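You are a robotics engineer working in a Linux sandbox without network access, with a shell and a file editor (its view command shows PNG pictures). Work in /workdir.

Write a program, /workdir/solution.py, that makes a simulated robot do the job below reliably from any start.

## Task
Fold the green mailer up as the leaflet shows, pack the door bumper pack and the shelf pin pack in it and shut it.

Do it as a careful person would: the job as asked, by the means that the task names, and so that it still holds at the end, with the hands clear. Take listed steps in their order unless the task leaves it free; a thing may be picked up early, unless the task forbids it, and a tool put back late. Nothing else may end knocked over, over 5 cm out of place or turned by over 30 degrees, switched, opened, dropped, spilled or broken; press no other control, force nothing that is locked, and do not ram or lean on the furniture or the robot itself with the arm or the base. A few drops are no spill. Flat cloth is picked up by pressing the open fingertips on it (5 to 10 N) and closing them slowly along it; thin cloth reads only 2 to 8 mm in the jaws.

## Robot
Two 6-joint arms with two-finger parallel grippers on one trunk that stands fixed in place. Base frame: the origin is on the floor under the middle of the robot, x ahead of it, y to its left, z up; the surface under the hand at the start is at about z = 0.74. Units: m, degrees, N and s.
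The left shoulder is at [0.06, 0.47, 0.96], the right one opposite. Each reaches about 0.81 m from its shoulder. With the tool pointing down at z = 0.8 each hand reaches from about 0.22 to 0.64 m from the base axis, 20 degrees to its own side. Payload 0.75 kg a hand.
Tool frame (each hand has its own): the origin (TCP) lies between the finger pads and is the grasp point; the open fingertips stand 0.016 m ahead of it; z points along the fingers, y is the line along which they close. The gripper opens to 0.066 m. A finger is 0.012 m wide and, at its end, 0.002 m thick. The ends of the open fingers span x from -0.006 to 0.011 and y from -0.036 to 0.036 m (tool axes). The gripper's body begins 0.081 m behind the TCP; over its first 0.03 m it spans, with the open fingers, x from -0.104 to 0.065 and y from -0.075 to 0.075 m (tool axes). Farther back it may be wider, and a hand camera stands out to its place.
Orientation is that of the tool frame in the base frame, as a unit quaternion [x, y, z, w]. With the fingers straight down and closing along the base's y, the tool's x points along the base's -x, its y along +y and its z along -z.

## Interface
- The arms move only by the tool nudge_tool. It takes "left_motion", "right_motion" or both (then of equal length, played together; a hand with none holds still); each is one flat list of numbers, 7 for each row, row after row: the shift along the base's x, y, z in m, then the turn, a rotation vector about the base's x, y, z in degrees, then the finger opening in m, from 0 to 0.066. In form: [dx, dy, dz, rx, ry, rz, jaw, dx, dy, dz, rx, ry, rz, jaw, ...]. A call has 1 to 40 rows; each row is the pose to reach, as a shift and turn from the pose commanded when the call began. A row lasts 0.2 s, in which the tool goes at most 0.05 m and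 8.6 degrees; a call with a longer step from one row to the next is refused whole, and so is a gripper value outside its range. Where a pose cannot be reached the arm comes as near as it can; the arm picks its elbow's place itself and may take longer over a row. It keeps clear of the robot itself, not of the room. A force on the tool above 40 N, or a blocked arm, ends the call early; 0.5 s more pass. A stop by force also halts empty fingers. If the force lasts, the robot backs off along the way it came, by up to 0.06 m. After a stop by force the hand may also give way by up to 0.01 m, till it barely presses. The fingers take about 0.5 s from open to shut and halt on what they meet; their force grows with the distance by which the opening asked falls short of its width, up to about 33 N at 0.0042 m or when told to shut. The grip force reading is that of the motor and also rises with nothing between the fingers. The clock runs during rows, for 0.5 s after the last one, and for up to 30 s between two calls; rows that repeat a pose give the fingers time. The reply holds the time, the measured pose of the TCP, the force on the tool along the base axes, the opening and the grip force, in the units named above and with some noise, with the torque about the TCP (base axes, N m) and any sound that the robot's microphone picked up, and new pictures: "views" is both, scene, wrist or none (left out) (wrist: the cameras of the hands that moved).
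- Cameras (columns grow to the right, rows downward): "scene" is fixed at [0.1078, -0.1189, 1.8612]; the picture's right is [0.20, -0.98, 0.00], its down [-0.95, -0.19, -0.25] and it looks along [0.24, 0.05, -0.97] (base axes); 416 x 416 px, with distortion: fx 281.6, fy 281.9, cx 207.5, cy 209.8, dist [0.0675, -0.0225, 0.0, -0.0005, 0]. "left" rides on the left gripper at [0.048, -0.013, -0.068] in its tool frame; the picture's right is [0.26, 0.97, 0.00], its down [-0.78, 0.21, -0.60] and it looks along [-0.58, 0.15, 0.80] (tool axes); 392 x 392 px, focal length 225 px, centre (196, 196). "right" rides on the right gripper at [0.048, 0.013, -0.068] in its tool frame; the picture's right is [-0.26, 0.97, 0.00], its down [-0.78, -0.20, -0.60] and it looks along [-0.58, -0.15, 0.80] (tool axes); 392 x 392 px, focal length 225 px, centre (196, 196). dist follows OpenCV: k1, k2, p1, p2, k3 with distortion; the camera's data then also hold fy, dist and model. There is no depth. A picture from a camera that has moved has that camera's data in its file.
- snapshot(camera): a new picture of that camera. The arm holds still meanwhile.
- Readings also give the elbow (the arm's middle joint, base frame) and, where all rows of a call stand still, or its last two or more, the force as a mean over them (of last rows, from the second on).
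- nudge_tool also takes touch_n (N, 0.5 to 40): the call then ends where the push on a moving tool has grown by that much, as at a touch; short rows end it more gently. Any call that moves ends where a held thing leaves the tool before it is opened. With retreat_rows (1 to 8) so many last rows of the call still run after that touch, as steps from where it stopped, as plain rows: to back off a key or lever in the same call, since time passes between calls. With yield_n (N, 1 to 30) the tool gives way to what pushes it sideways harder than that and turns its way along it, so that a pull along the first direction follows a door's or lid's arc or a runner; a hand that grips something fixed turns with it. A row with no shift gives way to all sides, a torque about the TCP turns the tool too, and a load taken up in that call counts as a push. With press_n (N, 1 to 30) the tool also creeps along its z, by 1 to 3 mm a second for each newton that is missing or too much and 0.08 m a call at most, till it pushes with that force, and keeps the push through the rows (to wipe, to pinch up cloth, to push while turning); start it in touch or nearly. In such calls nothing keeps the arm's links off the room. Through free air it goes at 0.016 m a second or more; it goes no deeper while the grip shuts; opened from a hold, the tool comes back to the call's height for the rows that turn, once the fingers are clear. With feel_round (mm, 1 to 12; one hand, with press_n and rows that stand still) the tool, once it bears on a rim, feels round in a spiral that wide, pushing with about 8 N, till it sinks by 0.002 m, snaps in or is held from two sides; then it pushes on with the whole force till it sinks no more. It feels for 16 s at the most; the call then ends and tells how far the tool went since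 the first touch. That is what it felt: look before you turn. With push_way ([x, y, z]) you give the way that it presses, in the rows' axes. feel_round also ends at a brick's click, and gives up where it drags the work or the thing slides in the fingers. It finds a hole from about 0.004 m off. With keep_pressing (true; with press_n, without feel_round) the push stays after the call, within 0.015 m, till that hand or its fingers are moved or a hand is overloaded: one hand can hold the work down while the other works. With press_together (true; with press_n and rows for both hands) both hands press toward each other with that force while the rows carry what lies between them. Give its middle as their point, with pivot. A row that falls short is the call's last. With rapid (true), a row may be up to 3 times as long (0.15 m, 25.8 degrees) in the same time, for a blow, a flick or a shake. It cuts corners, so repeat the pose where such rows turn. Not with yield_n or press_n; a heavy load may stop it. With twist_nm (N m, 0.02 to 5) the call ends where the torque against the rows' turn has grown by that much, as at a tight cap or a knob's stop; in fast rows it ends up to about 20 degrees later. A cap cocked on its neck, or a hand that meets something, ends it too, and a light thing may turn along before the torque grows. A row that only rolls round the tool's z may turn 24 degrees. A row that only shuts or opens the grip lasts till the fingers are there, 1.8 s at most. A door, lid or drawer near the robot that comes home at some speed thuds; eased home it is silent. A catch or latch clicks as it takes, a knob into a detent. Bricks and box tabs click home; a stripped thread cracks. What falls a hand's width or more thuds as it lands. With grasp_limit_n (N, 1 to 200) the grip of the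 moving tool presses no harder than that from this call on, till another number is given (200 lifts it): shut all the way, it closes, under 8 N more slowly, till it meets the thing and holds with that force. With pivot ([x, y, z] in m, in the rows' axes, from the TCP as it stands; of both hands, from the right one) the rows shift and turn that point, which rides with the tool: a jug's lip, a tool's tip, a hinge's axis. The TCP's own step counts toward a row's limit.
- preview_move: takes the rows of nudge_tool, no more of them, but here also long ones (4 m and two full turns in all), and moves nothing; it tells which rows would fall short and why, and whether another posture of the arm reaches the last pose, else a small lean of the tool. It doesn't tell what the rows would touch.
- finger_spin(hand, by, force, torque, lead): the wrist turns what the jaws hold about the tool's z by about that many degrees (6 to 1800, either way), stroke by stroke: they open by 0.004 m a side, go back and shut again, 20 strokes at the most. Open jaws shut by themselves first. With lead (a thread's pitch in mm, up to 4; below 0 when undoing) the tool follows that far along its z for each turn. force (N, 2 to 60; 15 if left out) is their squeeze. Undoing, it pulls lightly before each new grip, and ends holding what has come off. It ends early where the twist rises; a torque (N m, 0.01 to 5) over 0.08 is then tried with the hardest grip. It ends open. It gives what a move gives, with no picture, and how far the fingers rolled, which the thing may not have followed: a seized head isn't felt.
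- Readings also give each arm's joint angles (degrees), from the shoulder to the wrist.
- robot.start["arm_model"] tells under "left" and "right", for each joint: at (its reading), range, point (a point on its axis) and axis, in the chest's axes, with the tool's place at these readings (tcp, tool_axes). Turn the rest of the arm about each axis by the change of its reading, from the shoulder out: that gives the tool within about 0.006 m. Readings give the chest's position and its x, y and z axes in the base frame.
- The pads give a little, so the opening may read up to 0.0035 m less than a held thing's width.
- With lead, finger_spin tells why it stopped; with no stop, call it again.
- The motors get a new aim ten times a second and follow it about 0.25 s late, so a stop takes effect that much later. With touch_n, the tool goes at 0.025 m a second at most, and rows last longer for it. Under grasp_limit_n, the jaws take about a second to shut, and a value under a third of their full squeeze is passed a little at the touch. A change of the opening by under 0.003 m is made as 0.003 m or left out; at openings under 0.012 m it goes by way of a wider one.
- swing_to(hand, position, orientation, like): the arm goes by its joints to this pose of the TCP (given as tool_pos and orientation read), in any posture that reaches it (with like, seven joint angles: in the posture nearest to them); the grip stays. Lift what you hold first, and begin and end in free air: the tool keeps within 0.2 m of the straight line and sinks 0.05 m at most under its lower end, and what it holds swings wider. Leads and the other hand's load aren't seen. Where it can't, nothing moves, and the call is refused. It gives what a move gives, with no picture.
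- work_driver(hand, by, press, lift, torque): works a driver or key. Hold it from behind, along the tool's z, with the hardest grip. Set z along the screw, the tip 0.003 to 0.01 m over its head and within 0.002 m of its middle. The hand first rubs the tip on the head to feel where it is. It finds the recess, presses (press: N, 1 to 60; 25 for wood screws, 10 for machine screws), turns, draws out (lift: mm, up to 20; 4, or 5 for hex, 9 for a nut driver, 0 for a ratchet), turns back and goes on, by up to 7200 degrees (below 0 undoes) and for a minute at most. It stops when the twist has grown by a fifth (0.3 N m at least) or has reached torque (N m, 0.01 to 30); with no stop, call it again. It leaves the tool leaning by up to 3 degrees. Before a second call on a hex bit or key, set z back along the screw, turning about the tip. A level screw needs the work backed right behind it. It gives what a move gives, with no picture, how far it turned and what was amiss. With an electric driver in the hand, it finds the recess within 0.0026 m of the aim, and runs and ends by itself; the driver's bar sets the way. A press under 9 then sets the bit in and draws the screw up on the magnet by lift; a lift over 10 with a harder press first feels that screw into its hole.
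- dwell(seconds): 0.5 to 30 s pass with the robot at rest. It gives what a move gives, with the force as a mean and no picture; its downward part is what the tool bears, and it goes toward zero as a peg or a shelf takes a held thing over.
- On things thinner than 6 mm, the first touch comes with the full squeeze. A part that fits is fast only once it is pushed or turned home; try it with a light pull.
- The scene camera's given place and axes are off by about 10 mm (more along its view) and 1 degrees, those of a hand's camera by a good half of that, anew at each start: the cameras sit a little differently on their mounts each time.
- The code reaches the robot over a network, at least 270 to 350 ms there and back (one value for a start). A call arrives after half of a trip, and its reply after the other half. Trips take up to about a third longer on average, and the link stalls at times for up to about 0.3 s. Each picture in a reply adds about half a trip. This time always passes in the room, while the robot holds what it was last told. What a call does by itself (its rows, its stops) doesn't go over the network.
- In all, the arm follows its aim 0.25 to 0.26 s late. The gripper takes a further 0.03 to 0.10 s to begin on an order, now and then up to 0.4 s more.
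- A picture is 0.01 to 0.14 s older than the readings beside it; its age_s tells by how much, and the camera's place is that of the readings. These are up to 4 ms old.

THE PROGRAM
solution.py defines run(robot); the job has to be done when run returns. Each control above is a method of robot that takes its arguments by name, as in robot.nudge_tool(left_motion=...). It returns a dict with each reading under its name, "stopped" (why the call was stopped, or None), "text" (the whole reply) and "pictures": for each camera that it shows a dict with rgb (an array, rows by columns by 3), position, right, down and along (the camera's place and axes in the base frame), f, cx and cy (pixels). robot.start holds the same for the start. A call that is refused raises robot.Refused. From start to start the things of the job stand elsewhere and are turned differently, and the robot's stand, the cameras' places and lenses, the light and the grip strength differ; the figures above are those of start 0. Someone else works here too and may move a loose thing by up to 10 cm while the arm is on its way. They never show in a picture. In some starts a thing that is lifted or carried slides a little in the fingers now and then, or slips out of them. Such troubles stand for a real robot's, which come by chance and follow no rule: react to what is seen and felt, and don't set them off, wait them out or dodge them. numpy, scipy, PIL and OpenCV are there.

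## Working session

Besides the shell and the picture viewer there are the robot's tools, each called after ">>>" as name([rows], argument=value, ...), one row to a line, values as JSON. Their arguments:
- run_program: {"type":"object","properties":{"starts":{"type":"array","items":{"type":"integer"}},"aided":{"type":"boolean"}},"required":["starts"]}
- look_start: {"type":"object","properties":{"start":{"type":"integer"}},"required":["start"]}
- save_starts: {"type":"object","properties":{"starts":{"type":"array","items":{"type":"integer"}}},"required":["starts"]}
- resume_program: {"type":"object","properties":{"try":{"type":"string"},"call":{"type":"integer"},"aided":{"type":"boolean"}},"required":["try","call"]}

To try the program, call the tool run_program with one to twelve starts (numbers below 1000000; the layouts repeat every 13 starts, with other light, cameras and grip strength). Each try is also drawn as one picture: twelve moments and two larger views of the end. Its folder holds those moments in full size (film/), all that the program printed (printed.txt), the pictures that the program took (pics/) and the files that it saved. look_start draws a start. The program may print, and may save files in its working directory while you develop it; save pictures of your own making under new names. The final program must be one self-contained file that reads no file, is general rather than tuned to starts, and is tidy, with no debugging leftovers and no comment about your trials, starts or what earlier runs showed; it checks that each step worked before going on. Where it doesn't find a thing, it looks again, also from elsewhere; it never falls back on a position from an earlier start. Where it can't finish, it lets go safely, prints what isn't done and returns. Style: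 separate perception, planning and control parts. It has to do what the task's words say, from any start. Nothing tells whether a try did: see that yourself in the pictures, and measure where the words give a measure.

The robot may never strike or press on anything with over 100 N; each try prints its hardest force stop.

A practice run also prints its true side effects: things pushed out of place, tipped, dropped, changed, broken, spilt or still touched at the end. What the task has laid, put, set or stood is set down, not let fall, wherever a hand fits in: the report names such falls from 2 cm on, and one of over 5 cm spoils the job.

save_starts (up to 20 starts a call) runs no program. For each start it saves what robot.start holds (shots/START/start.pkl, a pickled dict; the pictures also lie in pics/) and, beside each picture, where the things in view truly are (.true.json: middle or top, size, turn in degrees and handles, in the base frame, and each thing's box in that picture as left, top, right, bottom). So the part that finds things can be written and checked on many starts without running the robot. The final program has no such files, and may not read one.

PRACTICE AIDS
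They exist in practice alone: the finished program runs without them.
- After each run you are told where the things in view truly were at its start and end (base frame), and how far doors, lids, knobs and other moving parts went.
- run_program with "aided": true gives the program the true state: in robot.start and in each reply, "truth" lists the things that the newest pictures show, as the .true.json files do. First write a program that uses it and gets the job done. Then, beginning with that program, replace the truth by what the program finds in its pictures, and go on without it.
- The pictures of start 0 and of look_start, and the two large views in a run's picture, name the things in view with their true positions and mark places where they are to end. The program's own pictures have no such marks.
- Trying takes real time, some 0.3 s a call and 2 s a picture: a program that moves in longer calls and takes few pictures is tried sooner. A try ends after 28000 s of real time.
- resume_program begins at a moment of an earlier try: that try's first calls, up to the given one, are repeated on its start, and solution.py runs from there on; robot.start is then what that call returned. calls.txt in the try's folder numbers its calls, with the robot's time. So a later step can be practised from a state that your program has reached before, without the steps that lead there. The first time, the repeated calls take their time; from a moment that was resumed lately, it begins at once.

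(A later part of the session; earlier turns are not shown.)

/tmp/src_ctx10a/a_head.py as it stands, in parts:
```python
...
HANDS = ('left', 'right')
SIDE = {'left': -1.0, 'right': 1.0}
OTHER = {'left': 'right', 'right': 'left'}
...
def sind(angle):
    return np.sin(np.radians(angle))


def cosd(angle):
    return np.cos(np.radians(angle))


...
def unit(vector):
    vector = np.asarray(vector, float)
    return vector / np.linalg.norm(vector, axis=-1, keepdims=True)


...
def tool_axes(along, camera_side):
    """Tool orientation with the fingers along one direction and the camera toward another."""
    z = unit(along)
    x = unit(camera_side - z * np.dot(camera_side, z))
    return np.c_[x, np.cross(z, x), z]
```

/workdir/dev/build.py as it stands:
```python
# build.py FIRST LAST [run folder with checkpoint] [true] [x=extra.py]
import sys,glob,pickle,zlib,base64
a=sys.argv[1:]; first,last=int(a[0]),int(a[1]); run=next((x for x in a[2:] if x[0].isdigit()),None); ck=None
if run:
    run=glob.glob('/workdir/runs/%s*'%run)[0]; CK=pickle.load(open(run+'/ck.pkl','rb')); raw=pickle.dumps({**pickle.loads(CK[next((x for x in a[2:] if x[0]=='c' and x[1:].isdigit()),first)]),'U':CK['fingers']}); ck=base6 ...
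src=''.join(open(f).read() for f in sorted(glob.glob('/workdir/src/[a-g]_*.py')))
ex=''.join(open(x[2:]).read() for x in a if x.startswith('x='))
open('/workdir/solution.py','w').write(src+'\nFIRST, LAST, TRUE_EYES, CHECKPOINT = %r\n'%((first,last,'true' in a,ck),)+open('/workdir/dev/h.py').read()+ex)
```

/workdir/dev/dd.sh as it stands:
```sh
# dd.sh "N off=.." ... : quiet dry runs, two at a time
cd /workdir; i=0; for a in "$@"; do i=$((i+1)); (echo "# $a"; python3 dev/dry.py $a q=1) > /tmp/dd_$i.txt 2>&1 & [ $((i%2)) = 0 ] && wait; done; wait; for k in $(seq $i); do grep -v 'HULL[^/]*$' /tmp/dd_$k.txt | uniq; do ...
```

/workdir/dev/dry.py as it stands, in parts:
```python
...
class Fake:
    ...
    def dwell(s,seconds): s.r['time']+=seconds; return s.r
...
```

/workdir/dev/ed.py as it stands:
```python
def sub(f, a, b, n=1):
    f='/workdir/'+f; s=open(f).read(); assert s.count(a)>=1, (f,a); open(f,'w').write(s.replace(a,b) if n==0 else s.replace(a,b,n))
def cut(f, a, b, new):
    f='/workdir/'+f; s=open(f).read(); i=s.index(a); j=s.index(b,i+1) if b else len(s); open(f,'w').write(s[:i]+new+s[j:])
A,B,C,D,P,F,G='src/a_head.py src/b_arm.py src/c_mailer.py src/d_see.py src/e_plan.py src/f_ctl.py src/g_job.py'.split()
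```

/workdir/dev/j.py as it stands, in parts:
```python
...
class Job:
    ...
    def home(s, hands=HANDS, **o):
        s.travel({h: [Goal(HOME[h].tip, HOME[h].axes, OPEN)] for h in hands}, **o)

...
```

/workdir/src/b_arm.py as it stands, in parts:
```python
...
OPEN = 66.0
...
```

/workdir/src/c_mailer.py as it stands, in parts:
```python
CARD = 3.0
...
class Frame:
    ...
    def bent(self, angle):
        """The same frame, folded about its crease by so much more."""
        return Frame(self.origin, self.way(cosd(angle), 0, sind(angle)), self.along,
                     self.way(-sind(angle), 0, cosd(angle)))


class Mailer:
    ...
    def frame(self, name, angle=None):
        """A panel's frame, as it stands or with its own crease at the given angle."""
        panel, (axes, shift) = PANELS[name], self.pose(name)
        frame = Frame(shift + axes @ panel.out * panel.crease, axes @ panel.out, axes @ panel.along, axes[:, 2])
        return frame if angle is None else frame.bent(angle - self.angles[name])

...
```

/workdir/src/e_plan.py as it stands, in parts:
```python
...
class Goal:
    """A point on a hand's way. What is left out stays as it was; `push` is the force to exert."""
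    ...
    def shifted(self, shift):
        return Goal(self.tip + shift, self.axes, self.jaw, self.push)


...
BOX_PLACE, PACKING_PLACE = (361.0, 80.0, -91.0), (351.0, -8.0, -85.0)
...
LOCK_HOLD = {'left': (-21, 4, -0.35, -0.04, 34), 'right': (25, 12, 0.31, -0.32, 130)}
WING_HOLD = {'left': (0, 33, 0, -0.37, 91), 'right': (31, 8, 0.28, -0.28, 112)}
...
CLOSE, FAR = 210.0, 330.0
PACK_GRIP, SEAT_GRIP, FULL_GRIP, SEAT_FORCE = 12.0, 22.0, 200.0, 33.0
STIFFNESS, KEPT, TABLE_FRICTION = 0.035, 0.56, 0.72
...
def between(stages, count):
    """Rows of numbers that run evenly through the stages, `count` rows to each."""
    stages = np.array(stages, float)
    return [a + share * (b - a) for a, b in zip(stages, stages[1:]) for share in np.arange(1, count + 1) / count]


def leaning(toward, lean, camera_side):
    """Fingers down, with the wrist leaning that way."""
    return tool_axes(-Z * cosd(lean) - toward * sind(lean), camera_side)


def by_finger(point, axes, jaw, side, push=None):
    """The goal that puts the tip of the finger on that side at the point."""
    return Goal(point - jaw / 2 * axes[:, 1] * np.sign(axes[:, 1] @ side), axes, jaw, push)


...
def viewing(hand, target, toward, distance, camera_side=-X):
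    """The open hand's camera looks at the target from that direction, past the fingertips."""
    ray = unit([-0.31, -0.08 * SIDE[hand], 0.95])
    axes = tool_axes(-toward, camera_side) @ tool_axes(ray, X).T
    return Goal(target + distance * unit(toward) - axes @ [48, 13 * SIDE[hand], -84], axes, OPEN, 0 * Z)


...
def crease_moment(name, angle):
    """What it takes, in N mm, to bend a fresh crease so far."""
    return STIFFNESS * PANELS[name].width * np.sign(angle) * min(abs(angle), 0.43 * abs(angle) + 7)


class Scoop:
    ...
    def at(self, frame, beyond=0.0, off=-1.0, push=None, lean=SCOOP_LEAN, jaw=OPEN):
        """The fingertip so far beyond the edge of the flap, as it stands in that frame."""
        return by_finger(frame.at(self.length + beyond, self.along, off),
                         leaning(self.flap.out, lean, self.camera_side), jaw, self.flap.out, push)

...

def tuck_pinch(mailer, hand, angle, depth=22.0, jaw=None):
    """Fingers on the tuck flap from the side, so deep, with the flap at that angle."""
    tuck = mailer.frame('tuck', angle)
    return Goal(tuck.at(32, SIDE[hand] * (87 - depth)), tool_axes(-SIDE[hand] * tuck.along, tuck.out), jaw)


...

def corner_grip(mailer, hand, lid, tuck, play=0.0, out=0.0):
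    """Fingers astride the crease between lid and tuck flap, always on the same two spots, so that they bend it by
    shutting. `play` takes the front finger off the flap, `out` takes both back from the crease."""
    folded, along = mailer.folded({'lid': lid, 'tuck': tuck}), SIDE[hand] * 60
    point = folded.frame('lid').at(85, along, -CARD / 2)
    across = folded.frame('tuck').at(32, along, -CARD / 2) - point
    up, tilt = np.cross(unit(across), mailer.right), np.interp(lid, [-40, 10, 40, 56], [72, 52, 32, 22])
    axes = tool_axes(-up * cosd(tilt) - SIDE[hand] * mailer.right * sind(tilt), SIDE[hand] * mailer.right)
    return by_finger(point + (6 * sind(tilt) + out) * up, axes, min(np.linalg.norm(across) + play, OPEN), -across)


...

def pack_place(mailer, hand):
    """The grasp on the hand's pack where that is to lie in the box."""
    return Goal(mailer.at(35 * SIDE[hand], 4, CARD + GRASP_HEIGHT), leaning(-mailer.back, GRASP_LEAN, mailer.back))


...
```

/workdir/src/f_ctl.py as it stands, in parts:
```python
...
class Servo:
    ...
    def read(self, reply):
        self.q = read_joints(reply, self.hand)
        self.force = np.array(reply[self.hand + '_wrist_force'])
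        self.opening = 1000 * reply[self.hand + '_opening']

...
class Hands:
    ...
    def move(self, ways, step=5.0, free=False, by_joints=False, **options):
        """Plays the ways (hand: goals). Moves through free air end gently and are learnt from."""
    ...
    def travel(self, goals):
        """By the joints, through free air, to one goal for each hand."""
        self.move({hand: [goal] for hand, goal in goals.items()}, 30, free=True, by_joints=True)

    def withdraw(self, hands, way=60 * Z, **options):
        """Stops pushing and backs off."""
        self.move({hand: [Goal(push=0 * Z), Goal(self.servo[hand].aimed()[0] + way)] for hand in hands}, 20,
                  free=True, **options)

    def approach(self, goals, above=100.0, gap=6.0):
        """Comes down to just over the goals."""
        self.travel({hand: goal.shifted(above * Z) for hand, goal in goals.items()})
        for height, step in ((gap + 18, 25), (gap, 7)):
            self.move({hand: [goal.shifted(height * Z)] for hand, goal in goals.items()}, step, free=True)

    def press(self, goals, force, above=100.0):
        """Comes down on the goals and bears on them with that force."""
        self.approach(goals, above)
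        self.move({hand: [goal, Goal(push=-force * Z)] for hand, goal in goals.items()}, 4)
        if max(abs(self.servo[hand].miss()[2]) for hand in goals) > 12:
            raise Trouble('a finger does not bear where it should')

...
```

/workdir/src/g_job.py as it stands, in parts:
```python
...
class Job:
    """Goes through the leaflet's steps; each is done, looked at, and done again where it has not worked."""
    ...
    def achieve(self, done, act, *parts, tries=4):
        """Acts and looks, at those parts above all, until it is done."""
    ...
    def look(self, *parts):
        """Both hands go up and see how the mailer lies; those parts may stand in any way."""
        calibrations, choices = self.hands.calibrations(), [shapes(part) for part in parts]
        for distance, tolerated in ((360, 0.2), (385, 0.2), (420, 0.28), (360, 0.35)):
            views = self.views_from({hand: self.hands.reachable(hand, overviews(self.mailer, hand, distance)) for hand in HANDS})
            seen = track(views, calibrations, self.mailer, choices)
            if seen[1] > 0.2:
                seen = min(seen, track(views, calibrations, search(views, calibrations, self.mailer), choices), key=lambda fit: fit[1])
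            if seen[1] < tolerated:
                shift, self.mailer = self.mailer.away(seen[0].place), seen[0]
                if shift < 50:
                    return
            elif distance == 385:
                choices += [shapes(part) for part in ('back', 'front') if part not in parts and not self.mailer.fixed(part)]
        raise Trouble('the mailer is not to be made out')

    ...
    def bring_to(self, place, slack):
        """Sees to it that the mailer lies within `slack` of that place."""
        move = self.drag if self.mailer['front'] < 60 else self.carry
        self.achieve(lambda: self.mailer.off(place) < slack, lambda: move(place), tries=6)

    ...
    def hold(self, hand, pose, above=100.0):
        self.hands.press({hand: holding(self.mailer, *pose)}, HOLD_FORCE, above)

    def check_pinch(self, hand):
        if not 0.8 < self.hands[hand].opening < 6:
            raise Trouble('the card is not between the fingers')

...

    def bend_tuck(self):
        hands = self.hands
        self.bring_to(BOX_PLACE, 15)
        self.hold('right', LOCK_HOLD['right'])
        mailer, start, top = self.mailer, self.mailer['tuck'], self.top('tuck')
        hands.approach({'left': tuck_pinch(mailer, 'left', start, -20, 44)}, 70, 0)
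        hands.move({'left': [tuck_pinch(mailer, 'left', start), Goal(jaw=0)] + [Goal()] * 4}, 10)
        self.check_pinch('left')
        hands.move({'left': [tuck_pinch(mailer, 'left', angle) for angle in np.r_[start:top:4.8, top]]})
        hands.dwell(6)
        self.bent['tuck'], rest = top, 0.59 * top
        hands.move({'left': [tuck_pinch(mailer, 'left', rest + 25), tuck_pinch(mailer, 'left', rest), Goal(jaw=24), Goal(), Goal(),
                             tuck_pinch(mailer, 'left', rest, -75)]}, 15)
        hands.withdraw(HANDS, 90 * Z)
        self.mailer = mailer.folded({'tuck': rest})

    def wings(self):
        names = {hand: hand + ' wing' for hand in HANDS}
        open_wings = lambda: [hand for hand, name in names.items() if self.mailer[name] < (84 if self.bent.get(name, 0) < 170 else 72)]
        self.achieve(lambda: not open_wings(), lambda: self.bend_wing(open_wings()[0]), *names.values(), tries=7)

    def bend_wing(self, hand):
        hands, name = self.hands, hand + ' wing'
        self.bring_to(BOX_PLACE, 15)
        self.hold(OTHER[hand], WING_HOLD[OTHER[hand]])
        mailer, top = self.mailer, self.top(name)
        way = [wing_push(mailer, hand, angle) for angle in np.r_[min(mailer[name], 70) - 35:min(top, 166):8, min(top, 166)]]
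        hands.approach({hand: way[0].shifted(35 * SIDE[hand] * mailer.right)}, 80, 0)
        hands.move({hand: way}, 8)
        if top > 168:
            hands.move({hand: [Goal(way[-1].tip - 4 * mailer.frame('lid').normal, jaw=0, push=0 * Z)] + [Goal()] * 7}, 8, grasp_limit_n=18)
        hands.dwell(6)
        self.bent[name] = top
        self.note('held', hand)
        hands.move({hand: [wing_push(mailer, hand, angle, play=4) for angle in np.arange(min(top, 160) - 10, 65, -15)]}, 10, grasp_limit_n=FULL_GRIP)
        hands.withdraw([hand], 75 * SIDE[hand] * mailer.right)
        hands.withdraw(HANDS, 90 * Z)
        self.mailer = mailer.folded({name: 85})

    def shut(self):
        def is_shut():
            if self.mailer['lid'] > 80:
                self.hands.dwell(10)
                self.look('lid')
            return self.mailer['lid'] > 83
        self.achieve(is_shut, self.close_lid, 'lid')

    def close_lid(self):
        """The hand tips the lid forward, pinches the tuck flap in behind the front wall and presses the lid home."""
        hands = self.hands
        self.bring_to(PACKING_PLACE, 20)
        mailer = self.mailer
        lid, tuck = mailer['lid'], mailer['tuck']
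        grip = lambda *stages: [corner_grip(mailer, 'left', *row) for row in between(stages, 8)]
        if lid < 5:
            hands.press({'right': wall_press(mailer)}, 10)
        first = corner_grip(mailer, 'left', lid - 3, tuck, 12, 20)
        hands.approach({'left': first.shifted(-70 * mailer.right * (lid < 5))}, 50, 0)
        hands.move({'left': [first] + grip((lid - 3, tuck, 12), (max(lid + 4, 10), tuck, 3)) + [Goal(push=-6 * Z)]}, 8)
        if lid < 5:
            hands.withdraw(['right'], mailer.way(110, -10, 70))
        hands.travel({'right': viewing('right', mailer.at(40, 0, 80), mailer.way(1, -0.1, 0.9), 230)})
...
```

```bash
cd /workdir && python3 dev/o.py 054 10 12 w=230 n=60 | head -200
```

```text
# 054_start21
== 10 c331
342 held @360 81 -90.5 front=90 back=90 lid=-34 tuck=70 lt=80.6 lw=154 rt=80.5 | miss [1.8 0.6 0.9] F [-2.9 -2.1 1.4] op 22.2
349 S2 @358 82 -90.6 front=90 back=89 lid=-36 tuck=71 lw=74 | mf0.02 e-1.8 1.0 -0.1
361 held @360 81 -90.5 lid=-38 lw=172 | miss [-2 2.3 1.8] F [-1.2 -3 3.3] op 7.5
368 S2 @357 81 -90.6 lw=103 | mf0.02 e-1.4 0.5 0.0
380 held @359 81 -90.3 rw=155 | miss [-2 -0.6 1.7] F [ 2.3 -1.1 1.2] op 22.2
387 S2 @358 82 -90.3 rw=73 | mf0.03 e-1.8 0.9 -0.0
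400 held @359 81 -90.3 rw=172 | miss [0.8 2.2 1.7] F [ 2.9 -3.3 2.8] op 7.7
407 S2 @357 82 -90.3 rw=84 | mf0.03 e-1.8 0.8 -0.0
== 11 c407
409 PACK shelf true [333 451 749] 1.0 0 seen [340, 444], 1)
419 S2 @351 -11 -84.5 | mf0.05 e-1.5 0.6 0.1
421 PACK shelf true [333 451 749] 1.0 0 seen [341, 451], 0)
436 S2 @351 -11 -84.5 | mf0.06 e-1.5 0.6 0.1
438 PACK shelf true [345 25 752] -174.0 0 seen [349, 25], 6)
440 PACK door true [ 350 -409 749] -67.0 0 seen [ 349, -416], 106)
442 PACK door true [ 350 -409 749] -67.0 0 seen [ 352, -409], 113)
456 S2 @351 -11 -84.5 | mf0.07 e-1.6 0.8 0.2
458 PACK door true [358 -43 752] 6.0 0 seen [360, -44], 4)
== 12 c458
471 lid @352 -12 -84.7 lid=38 tuck=101 lw=103 rw=87 | miss [ 1.3 -5.6 -5.2] F [2.4 0.9 2.7] op 49.5
474 lid @359 -12 -86.4 lid=56 tuck=104 | miss [ 1.3 -1.5 1 ] F [-0.2 0.2 3 ] op 39.5
476 lid @363 -13 -86.9 lid=70 tuck=93 rw=89 | miss [ 2.4 -1.3 3.7] F [ 1.3 -1.4 2 ] op 39.3
478 lid @361 -11 -86.1 lid=85 tuck=62 | miss [0.9 1.8 6.1] F [-1.2 -1 7.5] op 64.5
484 S2 @357 -11 -85.6 lid=56 tuck=57 | mf0.08 e-1.5 1.3 -0.3 back-2 rw-4
491 lid @367 -12 -88.3 lid=68 tuck=71 | miss [-2.1 -4.4 -6.6] F [ 4.2 1 -0.2] op 48.8
493 lid @373 -13 -90.8 | miss [-2.5 -4.6 -6.7] F [ 3.6 2.1 -0.9] op 40.0
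495 lid @373 -13 -90.8 lid=77 | miss [-2.4 -3.2 -6.2] F [0.8 0 1.9] op 40.0
497 lid @370 -14 -88.9 lid=87 tuck=50 | miss [-0.5 1.5 3.4] F [-5.8 -3.2 17.2] op 65.3
503 S2 @366 -12 -88.8 tuck=54 | mf0.08 e-0.9 0.2 -0.6 back-2 rw-4
510 lid @376 -14 -91.3 lid=70 tuck=70 | miss [-2.2 -3.6 -7.4] F [ 2 1.6 -0.9] op 48.5
512 lid @384 -15 -93.8 | miss [-2 -3.1 -6.9] F [ 3.2 1.2 -1 ] op 39.8
514 lid @384 -15 -93.8 lid=77 | miss [-3.1 -1.7 -6.4] F [1 0.3 2.6] op 39.8
516 lid @381 -17 -92.2 lid=87 tuck=48 | miss [-0.1 1.3 3.6] F [-4.9 -2.8 16.2] op 65.3
522 S2 @377 -15 -91.9 | mf0.08 e-0.4 0.0 -1.0 back-2 rw-4
Backing off, as the card is not between the fingers
537 S2 @388 -5 -92.5 tuck=47 | mf0.08 e-2.8 0.9 -0.0 back-2
Backing off, as the card is not between the fingers
552 S2 @417 -14 -96.2 tuck=60 | mf0.09 e-2.4 1.1 -0.1 back-2
567 S2 @426 -5 -96.5 lid=61 tuck=41 | mf0.08 e-2.6 1.6 -0.2 back-2
582 S2 @434 -10 -97.0 lid=58 tuck=52 | mf0.07 e-2.9 1.4 -0.2 back-2
597 S2 @460 -23 -99.6 | mf0.07 e-2.6 1.2 -0.0 back-2
612 S2 @467 -25 -98.4 tuck=43 | mf0.08 e-2.8 1.9 0.0 back-2
Backing off, as it did not work in 6 tries
621 S2 @467 -26 -98.4 | mf0.08 e-2.7 1.5 -0.0 back-2 tuck-4
1795, in run < 1685, in shut < 1239, in achieve <run_path>.Trouble: it did not work in 4 tries
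# 054_start22
== 10 c401
412 held @358 83 -91.1 front=90 back=90 lid=-37 tuck=71 lt=81.0 lw=154 rt=80.6 | miss [ 1.7 -0.7 0.8] F [-2.8 -2 2.5] op 22.1
419 S2 @358 84 -91.1 front=90 back=89 lid=-35 tuck=69 lw=92 rt=81.0 | mf0.03 e-0.0 -0.3 -0.3
431 held @359 84 -90.8 rw=155 | miss [-2.2 -0.8 1.6] F [ 2.8 -3.1 1.6] op 21.8
438 S2 @359 84 -91.0 rw=74 | mf0.03 e-0.4 0.2 -0.1
451 held @359 84 -90.6 rw=172 | miss [1.3 1.9 1.8] F [ 3.5 -3.7 3.3] op 7.7
458 S2 @359 84 -90.9 rw=104 | mf0.03 e-0.3 0.2 -0.2
== 11 c458
460 PACK shelf true [342 452 749] -180.0 0 seen [341, 450], 0)
470 S2 @354 -9 -84.6 | mf0.04 e-0.7 0.3 -0.1
472 PACK shelf true [342 452 749] -180.0 0 seen [344, 451], 0)
487 S2 @354 -9 -84.6 | mf0.04 e-0.5 0.0 -0.1
489 PACK shelf true [358 27 752] 5.0 0 seen [358, 27], 5)
491 PACK door true [ 359 -377 749] 180.0 0 seen [ 351, -375], 15)
493 PACK door true [ 359 -377 749] 180.0 0 seen [ 360, -375], 0)
507 S2 @354 -9 -84.6 | mf0.05 e-0.4 0.4 -0.1
509 PACK door true [366 -42 752] 5.0 0 seen [366, -41], 4)
== 12 c509
522 lid @355 -9 -84.7 lid=36 tuck=107 lw=91 rw=103 | miss [ 0.5 -3.9 -4.3] F [1.6 0.6 2.8] op 47.4
525 lid @361 -9 -85.8 lid=54 tuck=109 | miss [ 1.7 -1.7 1.2] F [ 0.3 -0.1 3.5] op 39.4
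527 lid @364 -11 -86.7 lid=62 tuck=104 | miss [ 3.8 2 11.7] F [-3.9 -1.8 12.2] op 40.6
529 lid @363 -9 -86.3 lid=85 tuck=63 | miss [0.1 2.2 5.5] F [-1.6 0.5 4.9] op 65.0
535 S2 @360 -9 -86.2 lid=55 tuck=59 | mf0.06 e-1.0 0.2 -0.6 back-2
542 lid @371 -10 -88.9 lid=67 tuck=72 | miss [-1.4 -4.1 -7.8] F [ 3.7 1.3 -2.1] op 48.0
544 lid @378 -10 -91.3 | miss [-1.6 -3.6 -7.5] F [ 3.1 2.4 -0.7] op 39.0
546 lid @378 -10 -91.7 lid=77 | miss [-2.3 -1.3 -7.3] F [-0.4 0.2 1.9] op 39.0
548 lid @377 -12 -90.8 lid=87 tuck=50 | miss [-0.8 2.8 2.8] F [-4.8 -2.6 16.4] op 65.0
554 S2 @375 -11 -90.8 tuck=54 | mf0.06 e1.4 -1.0 -1.3 back-2
Backing off, as the card is not between the fingers
569 S2 @405 -19 -94.3 tuck=69 | mf0.07 e3.5 -0.8 -1.1 back-2
Backing off, as the card is not between the fingers
584 S2 @417 -18 -92.6 tuck=56 | mf0.07 e1.3 1.5 0.0 back-2 tuck-4
599 S2 @428 -11 -93.3 lid=59 tuck=48 lw=95 | mf0.07 e-1.2 0.7 -0.4 back-2 tuck-4 lw+4
614 S2 @459 -19 -98.5 tuck=62 | mf0.07 e4.3 -1.5 -1.2 back-2 lw+4
629 S2 @472 -10 -98.7 tuck=46 | mf0.08 e1.5 2.5 -2.3 back-2 tuck-5 lw+5 rw+4
644 S2 @501 -21 -103.6 lid=56 tuck=60 rw=107 | mf0.09 e3.7 -1.8 -1.0 back-2 lw+5 rw+4
Backing off, as it did not work in 6 tries
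653 S2 @501 -21 -103.5 | mf0.10 e3.6 -1.8 -0.9 back-2 lw+5 rw+4
668 S2 @514 -22 -102.0 tuck=48 | mf0.10 e-0.8 0.7 -0.3 back-2 tuck-4 lw+5 rw+4
683 S2 @533 -27 -97.9 tuck=59 | mf0.11 e3.4 -0.2 0.1 back-2 tuck-5 lw+6 rw+4
698 S2 @546 -26 -95.5 lid=59 tuck=48 lw=99 | mf0.12 e3.2 0.6 -1.6 back-2 tuck-6 lw+8 rw+5
714 S2 @580 -17 -90.3 | mf0.14 e11.6 4.6 -5.5 back-2 lid+4 tuck-15 lw+10 rw+5
Backing off, as the right hand cannot reach [516 -38 863]
723 S2 @580 -17 -90.3 tuck=52 lw=103 | mf0.12 e11.4 4.9 -5.5 back-2 lid+4 tuck-12 lw+12 rw+5
Backing off, as the right hand cannot reach [516 -38 863]
732 S2 @580 -17 -90.2 | mf0.13 e11.4 4.7 -5.4 back-2 lid+4 tuck-12 lw+11 rw+5
Backing off, as it did not work in 6 tries
741 S2 @580 -17 -90.3 | mf0.12 e11.4 4.6 -5.5 back-2 lid+5 tuck-10 lw+12 rw+5
1795, in run < 1685, in shut < 1239, in achieve <run_path>.Trouble: it did not work in 4 tries
# 054_start23
== 10 c342
353 held @366 78 -91.7 front=91 back=90 lid=-34 tuck=71 lt=80.6 lw=156 rt=80.9 | miss [ 2.3 -0.2 1.4] F [-2.8 -1.1 2.2] op 21.8
360 S2 @367 78 -91.8 front=90 back=89 lid=-36 tuck=70 lw=76 rw=2 | mf0.06 e1.0 0.4 0.0 rfe+5
372 held @367 78 -91.7 lid=-38 lw=172 | miss [-1.1 0.1 2.2] F [-0.4 -2.6 3.1] op 8.0
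379 S2 @368 78 -91.8 lw=103 | mf0.07 e0.7 -0.1 0.0 rfe+5
391 held @368 80 -90.4 lid=-3 rw=26 | miss [-0.2 2.7 2.2] F [ 4.2 -1.1 0.8] op 21.8
398 S2 @371 82 -90.6 lid=-15 tuck=63 rw=17 | mf0.07 e1.9 0.5 0.2 back-2 rfe+5
410 held @370 82 -90.8 lid=-16 tuck=64 rw=157 | miss [-2 -1 1.1] F [ 2.1 -1.4 1.8] op 20.2
417 S2 @371 82 -90.8 lid=-20 rw=76 | mf0.08 e1.0 0.4 0.0 rfe+5
430 held @371 82 -90.6 lid=-21 rw=172 | miss [-0.6 -0.6 1.3] F [ 3.4 -3.3 3.3] op 8.0
437 S2 @372 82 -90.8 rw=105 | mf0.08 e0.6 -0.0 -0.1 rfe+5
== 11 c437
439 PACK shelf true [333 451 749] 0.0 0 seen [334, 445], 2)
449 S2 @352 -11 -84.8 | mf0.12 e0.0 -0.0 0.1 rfe+5
451 PACK shelf true [333 451 749] 0.0 0 seen [338, 451], 0)
466 S2 @352 -11 -84.8 | mf0.13 e0.1 -0.2 0.0 rfe+5
468 PACK shelf true [360 24 752] -174.0 0 seen [359, 23], 5)
470 PACK door true [ 363 -373 749] -179.0 0 seen [ 356, -361], 12)
472 PACK door true [ 363 -373 749] -179.0 0 seen [ 362, -375], 0)
486 S2 @352 -11 -84.9 | mf0.16 e0.4 -0.1 0.0 rfe+5
488 PACK door true [361 -44 752] 6.0 0 seen [360, -46], 5)
== 12 c488
501 lid @353 -11 -85.1 lid=38 tuck=102 lw=103 rw=103 | miss [ 0.1 -5.2 -5.7] F [2.6 1.5 2.4] op 48.8
503 lid @355 -11 -86.3 lid=59 tuck=111 | miss [ 0.9 -5.9 -6.9] F [-0.3 -0.9 4.1] op 40.0
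505 lid @359 -10 -87.2 lid=74 tuck=101 | miss [-1.6 -4.1 -6.5] F [ 0.9 -1.6 2.9] op 39.6
507 lid @356 -9 -86.2 front=89 lid=91 tuck=89 | miss [-3.6 2.5 -4 ] F [-3.2 -0.4 9.6] op 64.4
513 S2 @355 -9 -86.2 lid=96 tuck=86 | mf0.20 e-0.8 0.6 0.0 back-2 lid+5 rfe+5
513 S2 @355 -9 -86.2 | mf0.20 e-0.8 0.6 0.0 back-2 lid+5 rfe+5
516 S2 @355 -9 -86.3 | mf0.20 e-1.0 0.2 -0.1 back-2 lid+4 rfe+5
516 S2 @355 -9 -86.3 | mf0.20 e-1.0 0.2 -0.1 back-2 lid+4 rfe+5
519 S2 @355 -9 -86.2 tuck=90 | mf0.25 e-0.9 0.2 0.0 back-2 lid+5 rfe+5
519 S2 @355 -9 -86.2 | mf0.25 e-0.9 0.2 0.0 back-2 lid+5 rfe+5
523 S2 @355 -9 -86.2 lid=99 | mf0.20 e-0.7 0.5 0.0 back-2 lid+8 rfe+5
523 S2 @355 -9 -86.2 | mf0.20 e-0.7 0.5 0.0 back-2 lid+8 rfe+5
526 S2 @355 -9 -86.2 | mf0.20 e-1.0 0.1 0.0 back-2 lid+7 rfe+5
526 S2 @355 -9 -86.2 | mf0.20 e-1.0 0.1 0.0 back-2 lid+7 rfe+5
529 S2 @355 -10 -86.2 | mf0.25 e-1.2 -0.3 -0.0 back-2 lid+7 rfe+5
529 S2 @355 -10 -86.2 | mf0.25 e-1.2 -0.3 -0.0 back-2 lid+7 rfe+5
== end call 529 t 1667
# 054_start24
== 10 c355
366 held @361 78 -92.9 front=89 back=90 lid=-38 tuck=71 lt=80.4 lw=156 rt=81.7 | miss [ 2.1 -0.7 1.2] F [-1.8 -2.4 2 ] op 22.4
373 S2 @357 77 -92.1 front=90 back=89 lid=-38 tuck=73 lw=90 rw=2 | mf0.02 e-3.2 -0.2 0.7
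385 held @364 78 -90.9 lid=-2 rw=26 | miss [-0.2 2.1 3.2] F [ 3.4 -1.4 1.4] op 21.3
392 S2 @363 81 -89.8 lid=-14 tuck=65 rw=16 | mf0.03 e-2.4 1.1 0.6 back-2
404 held @369 82 -92.0 lid=-15 tuck=64 rw=156 | miss [-2.1 -0.9 1.4] F [ 2.3 -1.1 2.3] op 22.4
411 S2 @366 83 -91.2 lid=-19 rw=68 | mf0.03 e-3.1 0.0 0.7
424 held @370 82 -91.7 lid=-20 rw=172 | miss [-0.2 0.6 1.3] F [ 4.2 -4.3 2.7] op 8.4
431 S2 @366 82 -91.2 rw=83 | mf0.03 e-2.7 0.2 0.5
== 11 c431
433 PACK shelf true [345 452 749] 180.0 0 seen [348, 445], -2)
443 S2 @353 -9 -85.5 | mf0.04 e-1.1 -0.4 0.4
445 PACK shelf true [345 452 749] 180.0 0 seen [345, 453], 0)
460 S2 @353 -9 -85.5 | mf0.05 e-1.2 -0.3 0.4
462 PACK shelf true [360 27 752] 5.0 0 seen [361, 26], 4)
464 PACK door true [ 359 -373 749] 0.0 0 seen None
466 PACK door true [ 359 -373 749] 0.0 0 seen [ 360, -375], 0)
480 S2 @354 -9 -85.4 | mf0.08 e-1.0 -0.5 0.4
482 PACK door true [365 -41 752] -175.0 0 seen [366, -42], 1)
== 12 c482
495 lid @354 -8 -85.9 lid=37 tuck=110 lw=91 rw=87 | miss [ 0.5 -4.5 -4.1] F [1 1 2.6] op 47.1
497 lid @356 -7 -87.9 lid=60 tuck=115 | miss [-0.3 -6 -5.9] F [ 1.2 -2.2 5.3] op 41.4
499 lid @359 -7 -88.7 lid=75 tuck=106 rw=89 | miss [-1 -3.7 -5.9] F [ 0.6 -0.5 3.2] op 41.4
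501 lid @349 -2 -85.8 lid=91 tuck=89 | miss [-2.6 2 -0.2] F [-4.2 -1.6 14 ] op 65.7
507 S2 @347 -2 -85.1 lid=95 tuck=103 | mf0.13 e-2.4 -0.4 0.5 back-2 lid+4 tuck+15 rw-6
511 S2 @347 -2 -85.1 tuck=90 | mf0.13 e-2.4 -0.4 0.5 back-2 lid+4 rw-6
== end call 511 t 1545
# 054_start27
1795, in run < 1223, in <lambda> < 1565, in side < 1239, in achieve <run_path>.Trouble: it did not work in 4 tries
# 054_start33
== 10 c344
355 held @361 78 -90.8 front=90 back=90 lid=-34 tuck=70 lt=80.2 lw=157 rt=81.1 | miss [ 1.5 -0.1 1.7] F [-2.6 -1.2 2.7] op 21.1
362 S2 @360 79 -90.6 front=90 back=89 lid=-36 tuck=72 lw=76 | mf0.02 e-1.6 1.2 0.1
374 held @362 79 -90.6 lid=-37 lw=172 | miss [-2.2 1.5 1.3] F [-1.6 -3.2 2.2] op 8.2
381 S2 @360 79 -90.7 lw=102 | mf0.02 e-1.3 0.6 -0.2
393 held @363 78 -90.5 lid=-35 rw=158 | miss [-1 -0.4 2.3] F [ 3.4 -2.9 1.9] op 20.1
400 S2 @362 78 -90.5 rw=75 | mf0.03 e-0.7 0.7 0.0
413 held @363 77 -90.6 rw=172 | miss [-0.6 -0.3 1.5] F [ 1.9 -3.1 2.1] op 8.2
420 S2 @362 78 -90.6 rw=83 | mf0.03 e-0.9 0.5 -0.1
== 11 c420
422 PACK shelf true [342 448 749] -1.0 0 seen [342, 444], -2)
432 S2 @353 -9 -84.6 | mf0.04 e-1.0 1.2 -0.2
434 PACK shelf true [342 448 749] -1.0 0 seen [340, 451], -1)
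449 S2 @353 -9 -84.6 | mf0.04 e-1.0 1.1 -0.2
451 PACK shelf true [354 25 752] -175.0 0 seen [354, 26], 5)
453 PACK door true [ 360 -377 749] -180.0 0 seen None
455 PACK door true [ 360 -377 749] -180.0 0 seen [ 362, -376], 0)
469 S2 @353 -9 -84.5 | mf0.06 e-0.8 1.1 -0.2
471 PACK door true [362 -44 752] 6.0 0 seen [362, -43], 5)
== 12 c471
484 lid @353 -10 -84.4 lid=38 tuck=103 lw=103 rw=87 | miss [ 0.8 -4.2 -4.1] F [3.4 1 2.1] op 50.0
486 lid @356 -9 -85.9 lid=59 tuck=113 | miss [ 1.2 -4.8 -4.7] F [ 1.2 -1.4 3.6] op 40.8
488 lid @358 -8 -86.4 lid=75 tuck=105 rw=89 | miss [-0.4 -3 -6.5] F [ 0.5 -1.2 2.9] op 40.8
490 lid @346 -6 -84.5 lid=91 tuck=89 | miss [-2 1.5 -0.7] F [-4.4 -1.6 11.7] op 66.0
496 S2 @345 -5 -84.3 lid=91 tuck=106 | mf0.13 e-1.9 1.0 0.1 back-2 tuck+17 rw-6
500 S2 @345 -6 -84.3 | mf0.12 e-1.9 0.6 0.0 back-2 tuck+17 rw-6
== end call 500 t 1572
```

```bash
cd /workdir
python3 - <<'E'
exec(open('/workdir/dev/ed.py').read())
cut(P,'def tuck_pinch','def corner_grip','''def tuck_pinch(mailer, lid, tuck, depth=22.0, jaw=None):
    """The left hand's fingers on the tuck flap from the side, so deep, with lid and flap at those angles."""
    flap = mailer.folded({'lid': lid, 'tuck': tuck}).frame('tuck')
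    return Goal(flap.at(35, depth - 87), tool_axes(flap.along, flap.out), jaw)


def wing_push(mailer, hand, angle, radius, play, share):
    """From the side: one fingertip on the outer face of a wing at that angle, with that share of the force that bends
    it; the other is `play` behind the lid, which gives way a little."""
    mailer = mailer.folded({'lid': mailer['lid'] + share * np.interp(angle, [0, 30, 60, 95], [0, 5, 5, 0])})
    flat, wing = mailer.frame(hand + ' wing', 0), mailer.frame(hand + ' wing', angle)
    point = wing.at(radius, 186, -CARD / 2)
    jaw = np.clip((point - flat.origin) @ flat.normal + CARD / 2 + play, 12, OPEN)
    axes = tool_axes(flat.way(-1, 0, -np.interp(angle, [20, 120], [0.4, 0])), -flat.along)
    return by_finger(point, axes, jaw, flat.normal, -share * crease_moment(hand + ' wing', angle) / radius * max(sind(angle), 0) * flat.out)


def wing_ways(mailer, hand, top):
    """The way that folds a wing over to `top`, and the way back, slow enough that it does not snap open."""
    first, top = min(mailer[hand + ' wing'], 70) - 35, min(top, 166)
    return ([wing_push(mailer, hand, angle, 44, np.interp(angle, [110, 134], [20, 0]), 1) for angle in np.r_[first:top:8, top]],
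            [wing_push(mailer, hand, angle, 41, 5, 0) for angle in np.arange(min(top, 160) - 4, 66, -6)])


''')
cut(P,'def corner_grip','def pack_place','''def corner_grip(mailer, lid, tuck, play=0.0, out=0.0):
    """The left hand's fingers astride the crease between lid and tuck flap, always on the same two spots, so that they
    bend it by shutting. `play` takes the front finger off the flap, `out` takes both back from the crease."""
    folded = mailer.folded({'lid': lid, 'tuck': tuck})
    point = folded.frame('lid').at(85, -60, -CARD / 2)
    across = folded.frame('tuck').at(32, -60, -CARD / 2) - point
    up, tilt = np.cross(unit(across), mailer.right), np.interp(lid, [-40, 10, 40, 56], [72, 52, 32, 22])
    axes = tool_axes(mailer.right * sind(tilt) - up * cosd(tilt), -mailer.right)
    return by_finger(point + (6 * sind(tilt) + out) * up, axes, min(np.linalg.norm(across) + play, OPEN), -across)


def tucking_way(mailer):
    """Pinches the tuck flap in and takes the lid down till the flap's edge is behind the front wall: quickly and ever
    tighter, as the fingers creep toward the crease."""
    stages = [(10, mailer['tuck']), (30, 104), (43, 122), (70, 128)]
    return [corner_grip(mailer, *row) for row in between(stages, 6)]


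def lid_press(mailer, lid):
    """One finger of the left hand on the lid and the other in the air before it."""
    point, up = mailer.frame('lid', lid).at(85, -60, -CARD / 2), mailer.way(0, -sind(10), cosd(10))
    return by_finger(point + 2 * up, tool_axes(mailer.right * sind(22) - up * cosd(22), -mailer.right), OPEN, mailer.back)


def wall_press(mailer):
    """Open fingers on the top edge of the front wall, leaning out of the lid's way."""
    return Goal(mailer.frame('front').at(64, 0, -0.5), leaning(-mailer.back, 17, mailer.back), 60)


def side_press(mailer):
    """Shut fingers on the top of the right side wall, leaning out of the lid's way."""
    return Goal(mailer.at(100, -44, 68), leaning(mailer.right, 35, -mailer.right), 0)


''')
cut(G,'    def bend_tuck','    def wings','''    def bend_tuck(self):
        self.bring_to(BOX_PLACE, 15)
        self.hold('right', LOCK_HOLD['right'])
        lid, top = self.mailer['lid'], self.top('tuck')
        self.lead_tuck([(lid, top)], (lid, 0.59 * top), 44)
        self.bent['tuck'] = top

    def lead_tuck(self, stages, rest, jaw):
        """Takes the tuck flap from the side, leads lid and flap through those angles, and lets go where they will rest."""
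        hands, mailer = self.hands, self.mailer
        start = mailer['lid'], mailer['tuck']
        hands.approach({'left': tuck_pinch(mailer, *start, -20, jaw)}, 70, 0)
        hands.move({'left': [tuck_pinch(mailer, *start), Goal(jaw=0)] + [Goal()] * 4}, 10)
        self.check_pinch('left')
        hands.move({'left': [tuck_pinch(mailer, *row) for row in between([start, *stages], 26)]}, 8)
        hands.dwell(6)
        self.note('held', 'left', HANDS)
        hands.move({'left': [tuck_pinch(mailer, *row) for row in between([stages[-1], rest], 3)]
                    + [Goal(jaw=24), Goal(), Goal(), tuck_pinch(mailer, *rest, -75)]}, 15)
        hands.withdraw(HANDS, 90 * Z)
        self.mailer = mailer.folded({'lid': rest[0], 'tuck': rest[1]})

''')
s=open(G).read(); i=s.index('    def bend_wing')
open(G,'w').write(s[:i]+'''    def bend_wing(self, hand):
        hands, name = self.hands, hand + ' wing'
        self.bring_to(BOX_PLACE, 15)
        self.hold(OTHER[hand], WING_HOLD[OTHER[hand]])
        mailer, top = self.mailer, self.top(name)
        way, way_back = wing_ways(mailer, hand, top)
        hands.approach({hand: way[0].shifted(35 * SIDE[hand] * mailer.right)}, 80, 0)
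        hands.move({hand: way}, 8)
        if top > 168:
            hands.move({hand: [Goal(way[-1].tip - 4 * mailer.frame('lid').normal, jaw=0, push=0 * Z)] + [Goal()] * 7}, 8, grasp_limit_n=CARD_GRIP)
        hands.dwell(6)
        self.bent[name] = top
        self.note('held', hand)
        hands.move({hand: way_back}, 10, grasp_limit_n=FULL_GRIP)
        hands.withdraw([hand], 75 * SIDE[hand] * mailer.right)
        hands.withdraw(HANDS, 90 * Z)
        self.mailer = mailer.folded({name: 88})

    def shut(self):
        def is_shut():
            if self.mailer['lid'] > 85:
                self.hands.dwell(10)
                self.look('lid')
            return self.mailer['lid'] > 85

        def go_on():
            lid = self.mailer['lid']
            (self.close_lid if lid < 5 else self.reopen if lid < 68 else self.press_lid)()
        self.achieve(is_shut, go_on, 'lid', tries=7)

    def close_lid(self):
        """The hand tips the lid forward, pinches the tuck flap in behind the front wall and presses the lid home."""
        hands = self.hands
        self.bring_to(PACKING_PLACE, 20)
        mailer = self.mailer
        start, upright = (mailer['lid'] - 3, mailer['tuck'], 12), (10, mailer['tuck'], 3)
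        hands.press({'right': wall_press(mailer)}, 10)
        first = corner_grip(mailer, *start, 20)
        hands.approach({'left': first.shifted(-70 * mailer.right)}, 50, 0)
        hands.move({'left': [first] + [corner_grip(mailer, *row) for row in between([start, upright], 8)] + [Goal(push=-6 * Z)]}, 8)
        hands.withdraw(['right'], mailer.way(110, -10, 70))
        hands.travel({'right': viewing('right', mailer.at(40, 0, 80), mailer.way(1, -0.1, 0.9), 230)})
        self.note('lid', 'left', ['right'])
        hands.move({'left': tucking_way(mailer)}, 12, grasp_limit_n=CARD_GRIP)
        self.note('lid', 'left', ['right'])
        hands.move({'left': [corner_grip(mailer, *row) for row in between([(70, 128, 0), (72, 112, 25)], 8)]}, 8, grasp_limit_n=FULL_GRIP)
        self.press_home(74)

    def press_lid(self):
        """For a lid whose tuck flap is in the box, but not all the way."""
        self.hands.approach({'left': lid_press(self.mailer, self.mailer['lid'])}, 70)
        self.press_home(self.mailer['lid'])

    def press_home(self, lid):
        hands = self.hands
        hands.move({'left': [lid_press(self.mailer, angle) for angle in np.r_[lid:90:2, 90]] + [Goal(push=-12 * Z)]}, 8)
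        hands.dwell(6)
        self.note('lid', 'left', ['right'])
        hands.withdraw(['left'], 90 * Z)
        self.mailer = self.mailer.folded({'lid': 90, 'tuck': 90})

    def reopen(self):
        """A lid that has sprung half open is bent back, since the pinch on its crease needs it to push against the hand."""
        self.hands.press({'right': side_press(self.mailer)}, 15, 70)
        self.lead_tuck([(-48, 90)], (-26, 68), 30)

''')
sub(P,'PACK_GRIP, SEAT_GRIP, FULL_GRIP, SEAT_FORCE = 12.0, 22.0, 200.0, 33.0','PACK_GRIP, CARD_GRIP, SEAT_GRIP, FULL_GRIP, SEAT_FORCE = 12.0, 18.0, 22.0, 200.0, 33.0')
sub(G,'''        for distance, tolerated in ((360, 0.2), (385, 0.2), (420, 0.28), (360, 0.35)):''','''        lettering = 0.1 * (self.mailer['lid'] > 60)
        for distance, tolerated in ((360, 0.2), (385, 0.2), (420, 0.28), (360, 0.35)):''')
sub(G,'if seen[1] > 0.2:','if seen[1] > 0.2 + lettering:')
sub(G,'if seen[1] < tolerated:','if seen[1] < tolerated + lettering:')
open('/workdir/dev/e28.py','w').write('''
_shut = Job.shut
def _exp(s):
    s.mailer = s.mailer.folded({'lid': 55, 'tuck': 57}); _shut(s)
    s.mailer = s.mailer.folded({'lid': 75}); _shut(s)
Job.shut = _exp
''')
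E
python3 dev/build.py 0 12 x=dev/e28.py && python3 dev/dry.py 4 w=200 | awk '/== step 7/{p=1} p' | grep -v 'HULL[^/]*$'
```

```text
== step 7 lock the right side wall call 217 t 661
   170 side>lock_side hands.move({hand: way}, 8) :: r.tip/ri -1 r.fing/ri 2 r.carr/ri 6 r.rail/ri 8
   171 side>lock_side hands.move({hand: way}, 8) :: r.rail/ri 7 HANDS 23
   172 side>lock_side hands.withdraw([holder], 90 * Z) :: HANDS 21
   176 side>lock_side>press_ear self.hands.move({hand: [ear_press(self.mailer, han :: l.tip/lbe -1
   177 side>lock_side>squeeze hands.move({hand: side_squeeze(self.mailer, hand,  :: l.tip/lbe -1 r.fing/rfe -1 r.fing/rbe 0 r.tip/rfe -1 r.tip/rbe -1 r.rail/ri 9
   178 side>lock_side>seat hands.move({hand: [Goal(push=-SEAT_FORCE * Z)] + [ :: l.tip/lbe -1 r.fing/rfe -1 r.tip/rbe -1 r.rail/ri 9
   179 side>lock_side>seat hands.move({hand: [Goal(spot, wall_grip(self.maile :: l.tip/lbe -1 r.fing/rfe -1 r.fing/rbe -1 r.tip/rfe -1 r.tip/rbe -1 r.rail/ri 3
   180 side>lock_side hands.move({hand: [Goal(axes=wall_grip(mailer, han :: l.tip/lbe -1 r.tip/rfe -1 r.tip/rbe -1 r.rail/ri 3 r.tip/ro -1
   181 side>lock_side hands.withdraw(HANDS, 100 * Z) :: l.tip/lbe -1 r.tip/ro -1 r.rail/ri 9
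== step 8 lock the left side wall call 239 t 735
   191 side>lock_side hands.move({hand: way}, 8) :: l.tip/li -1 l.fing/li 2 l.carr/li 6 l.rail/li 8
   192 side>lock_side hands.move({hand: way}, 8) :: l.rail/li 7 HANDS 26
   193 side>lock_side hands.withdraw([holder], 90 * Z) :: HANDS 20
   198 side>lock_side>press_ear self.hands.move({hand: [ear_press(self.mailer, han :: r.tip/ro 1 r.tip/rt -1 r.tip/ri 1 r.tip/rbe 2
   199 side>lock_side>squeeze hands.move({hand: side_squeeze(self.mailer, hand,  :: l.fing/lfe -1 l.fing/lbe -1 r.tip/rbe 2 r.tip/ro 1 r.tip/rt -1 r.tip/ri 1 l.tip/lfe -1 l.tip/lbe -1 l.rail/li 9
   200 side>lock_side>seat hands.move({hand: [Goal(push=-SEAT_FORCE * Z)] + [ :: l.tip/lfe -1 l.fing/lbe -1 l.rail/li 9 r.tip/rbe 2 r.tip/ro 1 r.tip/rt -1 r.tip/ri 1
   201 side>lock_side>seat hands.move({hand: [Goal(spot, wall_grip(self.maile :: l.fing/lfe -1 l.fing/lbe -1 r.tip/rbe 2 r.tip/ro 1 r.tip/rt -1 r.tip/ri 1 l.tip/lfe -1 l.tip/lbe -1 l.rail/li 3
   202 side>lock_side hands.move({hand: [Goal(axes=wall_grip(mailer, han :: l.tip/lfe -1 l.tip/lbe -1 l.rail/li 3 r.tip/rbe 2 r.tip/ro 1 r.tip/rt -1 r.tip/ri 1 l.fing/lbe -1 l.tip/lo -1
   203 side>lock_side hands.withdraw(HANDS, 100 * Z) :: l.tip/lo -1 l.rail/li 9 r.tip/rbe 2 r.tip/ro 1 r.tip/rt -1 r.tip/ri 1
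== step 9 fold the tuck flap call 263 t 816
   214 tuck>bend_tuck>lead_tuck hands.move({'left': [tuck_pinch(mailer, *start), G :: l.tip/tuck -1
   215 tuck>bend_tuck>lead_tuck hands.move({'left': [tuck_pinch(mailer, *row) for  :: l.fing/tuck -1 l.fing/lw -1 l.carr/lw -0
   216 tuck>bend_tuck>lead_tuck hands.move({'left': [tuck_pinch(mailer, *row) for  :: l.carr/lw -0 l.fing/lw -0
== step 10 fold the wings call 281 t 882
   228 wings>bend_wing hands.move({hand: way}, 8) :: l.tip/lw 0 l.tip/lid -1 l.carr/lw 7 l.rail/lw 4
   229 wings>bend_wing hands.move({hand: way_back}, 10, grasp_limit_n=FUL :: l.rail/lw 7
   243 wings>bend_wing hands.move({hand: way}, 8) :: r.tip/rw -0 r.tip/lid -1 r.carr/rw 3
   244 wings>bend_wing hands.move({hand: way_back}, 10, grasp_limit_n=FUL :: r.rail/rw 9 r.carr/rw 7 r.fing/rw 1
   245 wings>bend_wing hands.withdraw([hand], 75 * SIDE[hand] * mailer.ri :: r.fing/rw 1
== step 11 put the packs in call 316 t 1010
   252 pack>bring_to>carry hands.move({hand: [Goal(jaw=0)] + [Goal()] * 3}) :: l.tip/front -1
   253 pack>bring_to>carry hands.move({hand: [wall_pinch(mailer, hand).shifte :: l.tip/lo -1 l.tip/lt 0 l.tip/lfe -1 l.fing/lt 1 l.fing/li -1 l.tip/front -1 l.fing/front -1
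   254 pack>bring_to>carry hands.move({hand: [wall_pinch(self.mailer, hand).s :: l.tip/front -1
   281 pack>put_down hands.move({hand: [goal, Goal(), Goal(jaw=min(hand :: r.carr/rt 9 r.carr/ri 9
== step 12 shut the lid call 367 t 1127
   285 _exp>shut>reopen self.hands.press({'right': side_press(self.mailer) :: r.tip/rw 0
   287 _exp>shut>reopen self.hands.press({'right': side_press(self.mailer) :: r.tip/ro 0 r.tip/rt 0 r.tip/rw -0 r.tip/ri 3
   292 _exp>shut>reopen>lead_tuck hands.move({'left': [tuck_pinch(mailer, *start), G :: r.tip/ro 0 r.tip/rt 0 r.tip/ri 3 r.tip/rw 2 l.tip/tuck -1
   293 _exp>shut>reopen>lead_tuck hands.move({'left': [tuck_pinch(mailer, *row) for  :: l.fing/tuck -1 r.tip/ro 0 r.tip/rt 0 r.tip/ri 3 r.tip/rw 2 l.tip/tuck -1 l.fing/lid 1
   294 _exp>shut>reopen>lead_tuck hands.move({'left': [tuck_pinch(mailer, *row) for  :: r.tip/ro 0 r.tip/rt 0 r.tip/ri 3 r.tip/rw 2
   301 _exp>shut>close_lid hands.press({'right': wall_press(mailer)}, 10) :: r.tip/front -0
   306 _exp>shut>close_lid hands.move({'left': [first] + [corner_grip(mailer, :: r.tip/front -0 l.tip/lid -1 l.tip/tuck -1 l.fing/lw -0 l.fing/tuck -1 l.fing/lid -1 l.carr/lid 5 l.carr/lw 5
   307 _exp>shut>close_lid hands.withdraw(['right'], mailer.way(110, -10, 70) :: l.carr/lid 5 l.carr/lw 5 r.tip/front -0
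   308 _exp>shut>close_lid hands.travel({'right': viewing('right', mailer.at( :: l.carr/lid 5 l.carr/lw 5
   309 _exp>shut>close_lid hands.move({'left': tucking_way(mailer)}, 12, gras :: l.carr/lid 6 l.carr/tuck 9 l.fing/lw -1 l.fing/tuck 1
   310 _exp>shut>close_lid hands.move({'left': [corner_grip(mailer, *row) for :: l.tip/front 1
   318 _exp>shut>press_lid>press_home hands.move({'left': [lid_press(self.mailer, angle) :: l.tip/lid -1 l.fing/lid -1
   319 _exp>shut>press_lid>press_home hands.withdraw(['left'], 90 * Z) :: l.fing/lid -1
== end call 420 t 1315
dry 321 calls 1315 s
```

```bash
cd /workdir && python3 - <<'E'
exec(open('/workdir/dev/ed.py').read())
sub(P,'mailer.at(100, -44, 68)','mailer.at(100.5, -53, 68)')
E
python3 dev/build.py 0 12 && sh dev/dd.sh "0" "1 off=3,-3,1" "2" "12 off=-3,3,-1" | cut -c1-170 | tail -40
```

```text
# 0
   126 ears>push_ears  :: r/HULL 10 r/elbow5 18
   171 side>lock_side  :: HANDS 23
dry 300 calls 1205 s
# 1 off=3,-3,1
   15 park_packs>pick_up  :: l/roll 19
   43 place_blank>bring_to>drag  :: r/elbowHI 5
   128 ears>push_ears  :: r/HULL 1 r/LEAFLET 12
   173 side>lock_side  :: HANDS 23
dry 302 calls 1227 s
# 2
   27 place_blank>bring_to>drag  :: r/elbowHI 6
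   114 ears>push_ears  :: r/HULL 10 r/elbow5 18
   159 side>lock_side  :: HANDS 23
dry 289 calls 1184 s
# 12 off=-3,3,-1
   39 place_blank>bring_to>drag  :: r/HULL -14 r/LEAFLET 22
   125 ears>push_ears  :: r/LEAFLET 23
   126 ears>push_ears  :: r/LEAFLET 21 r/elbow5 17
   171 side>lock_side  :: HANDS 23
dry 300 calls 1210 s
```

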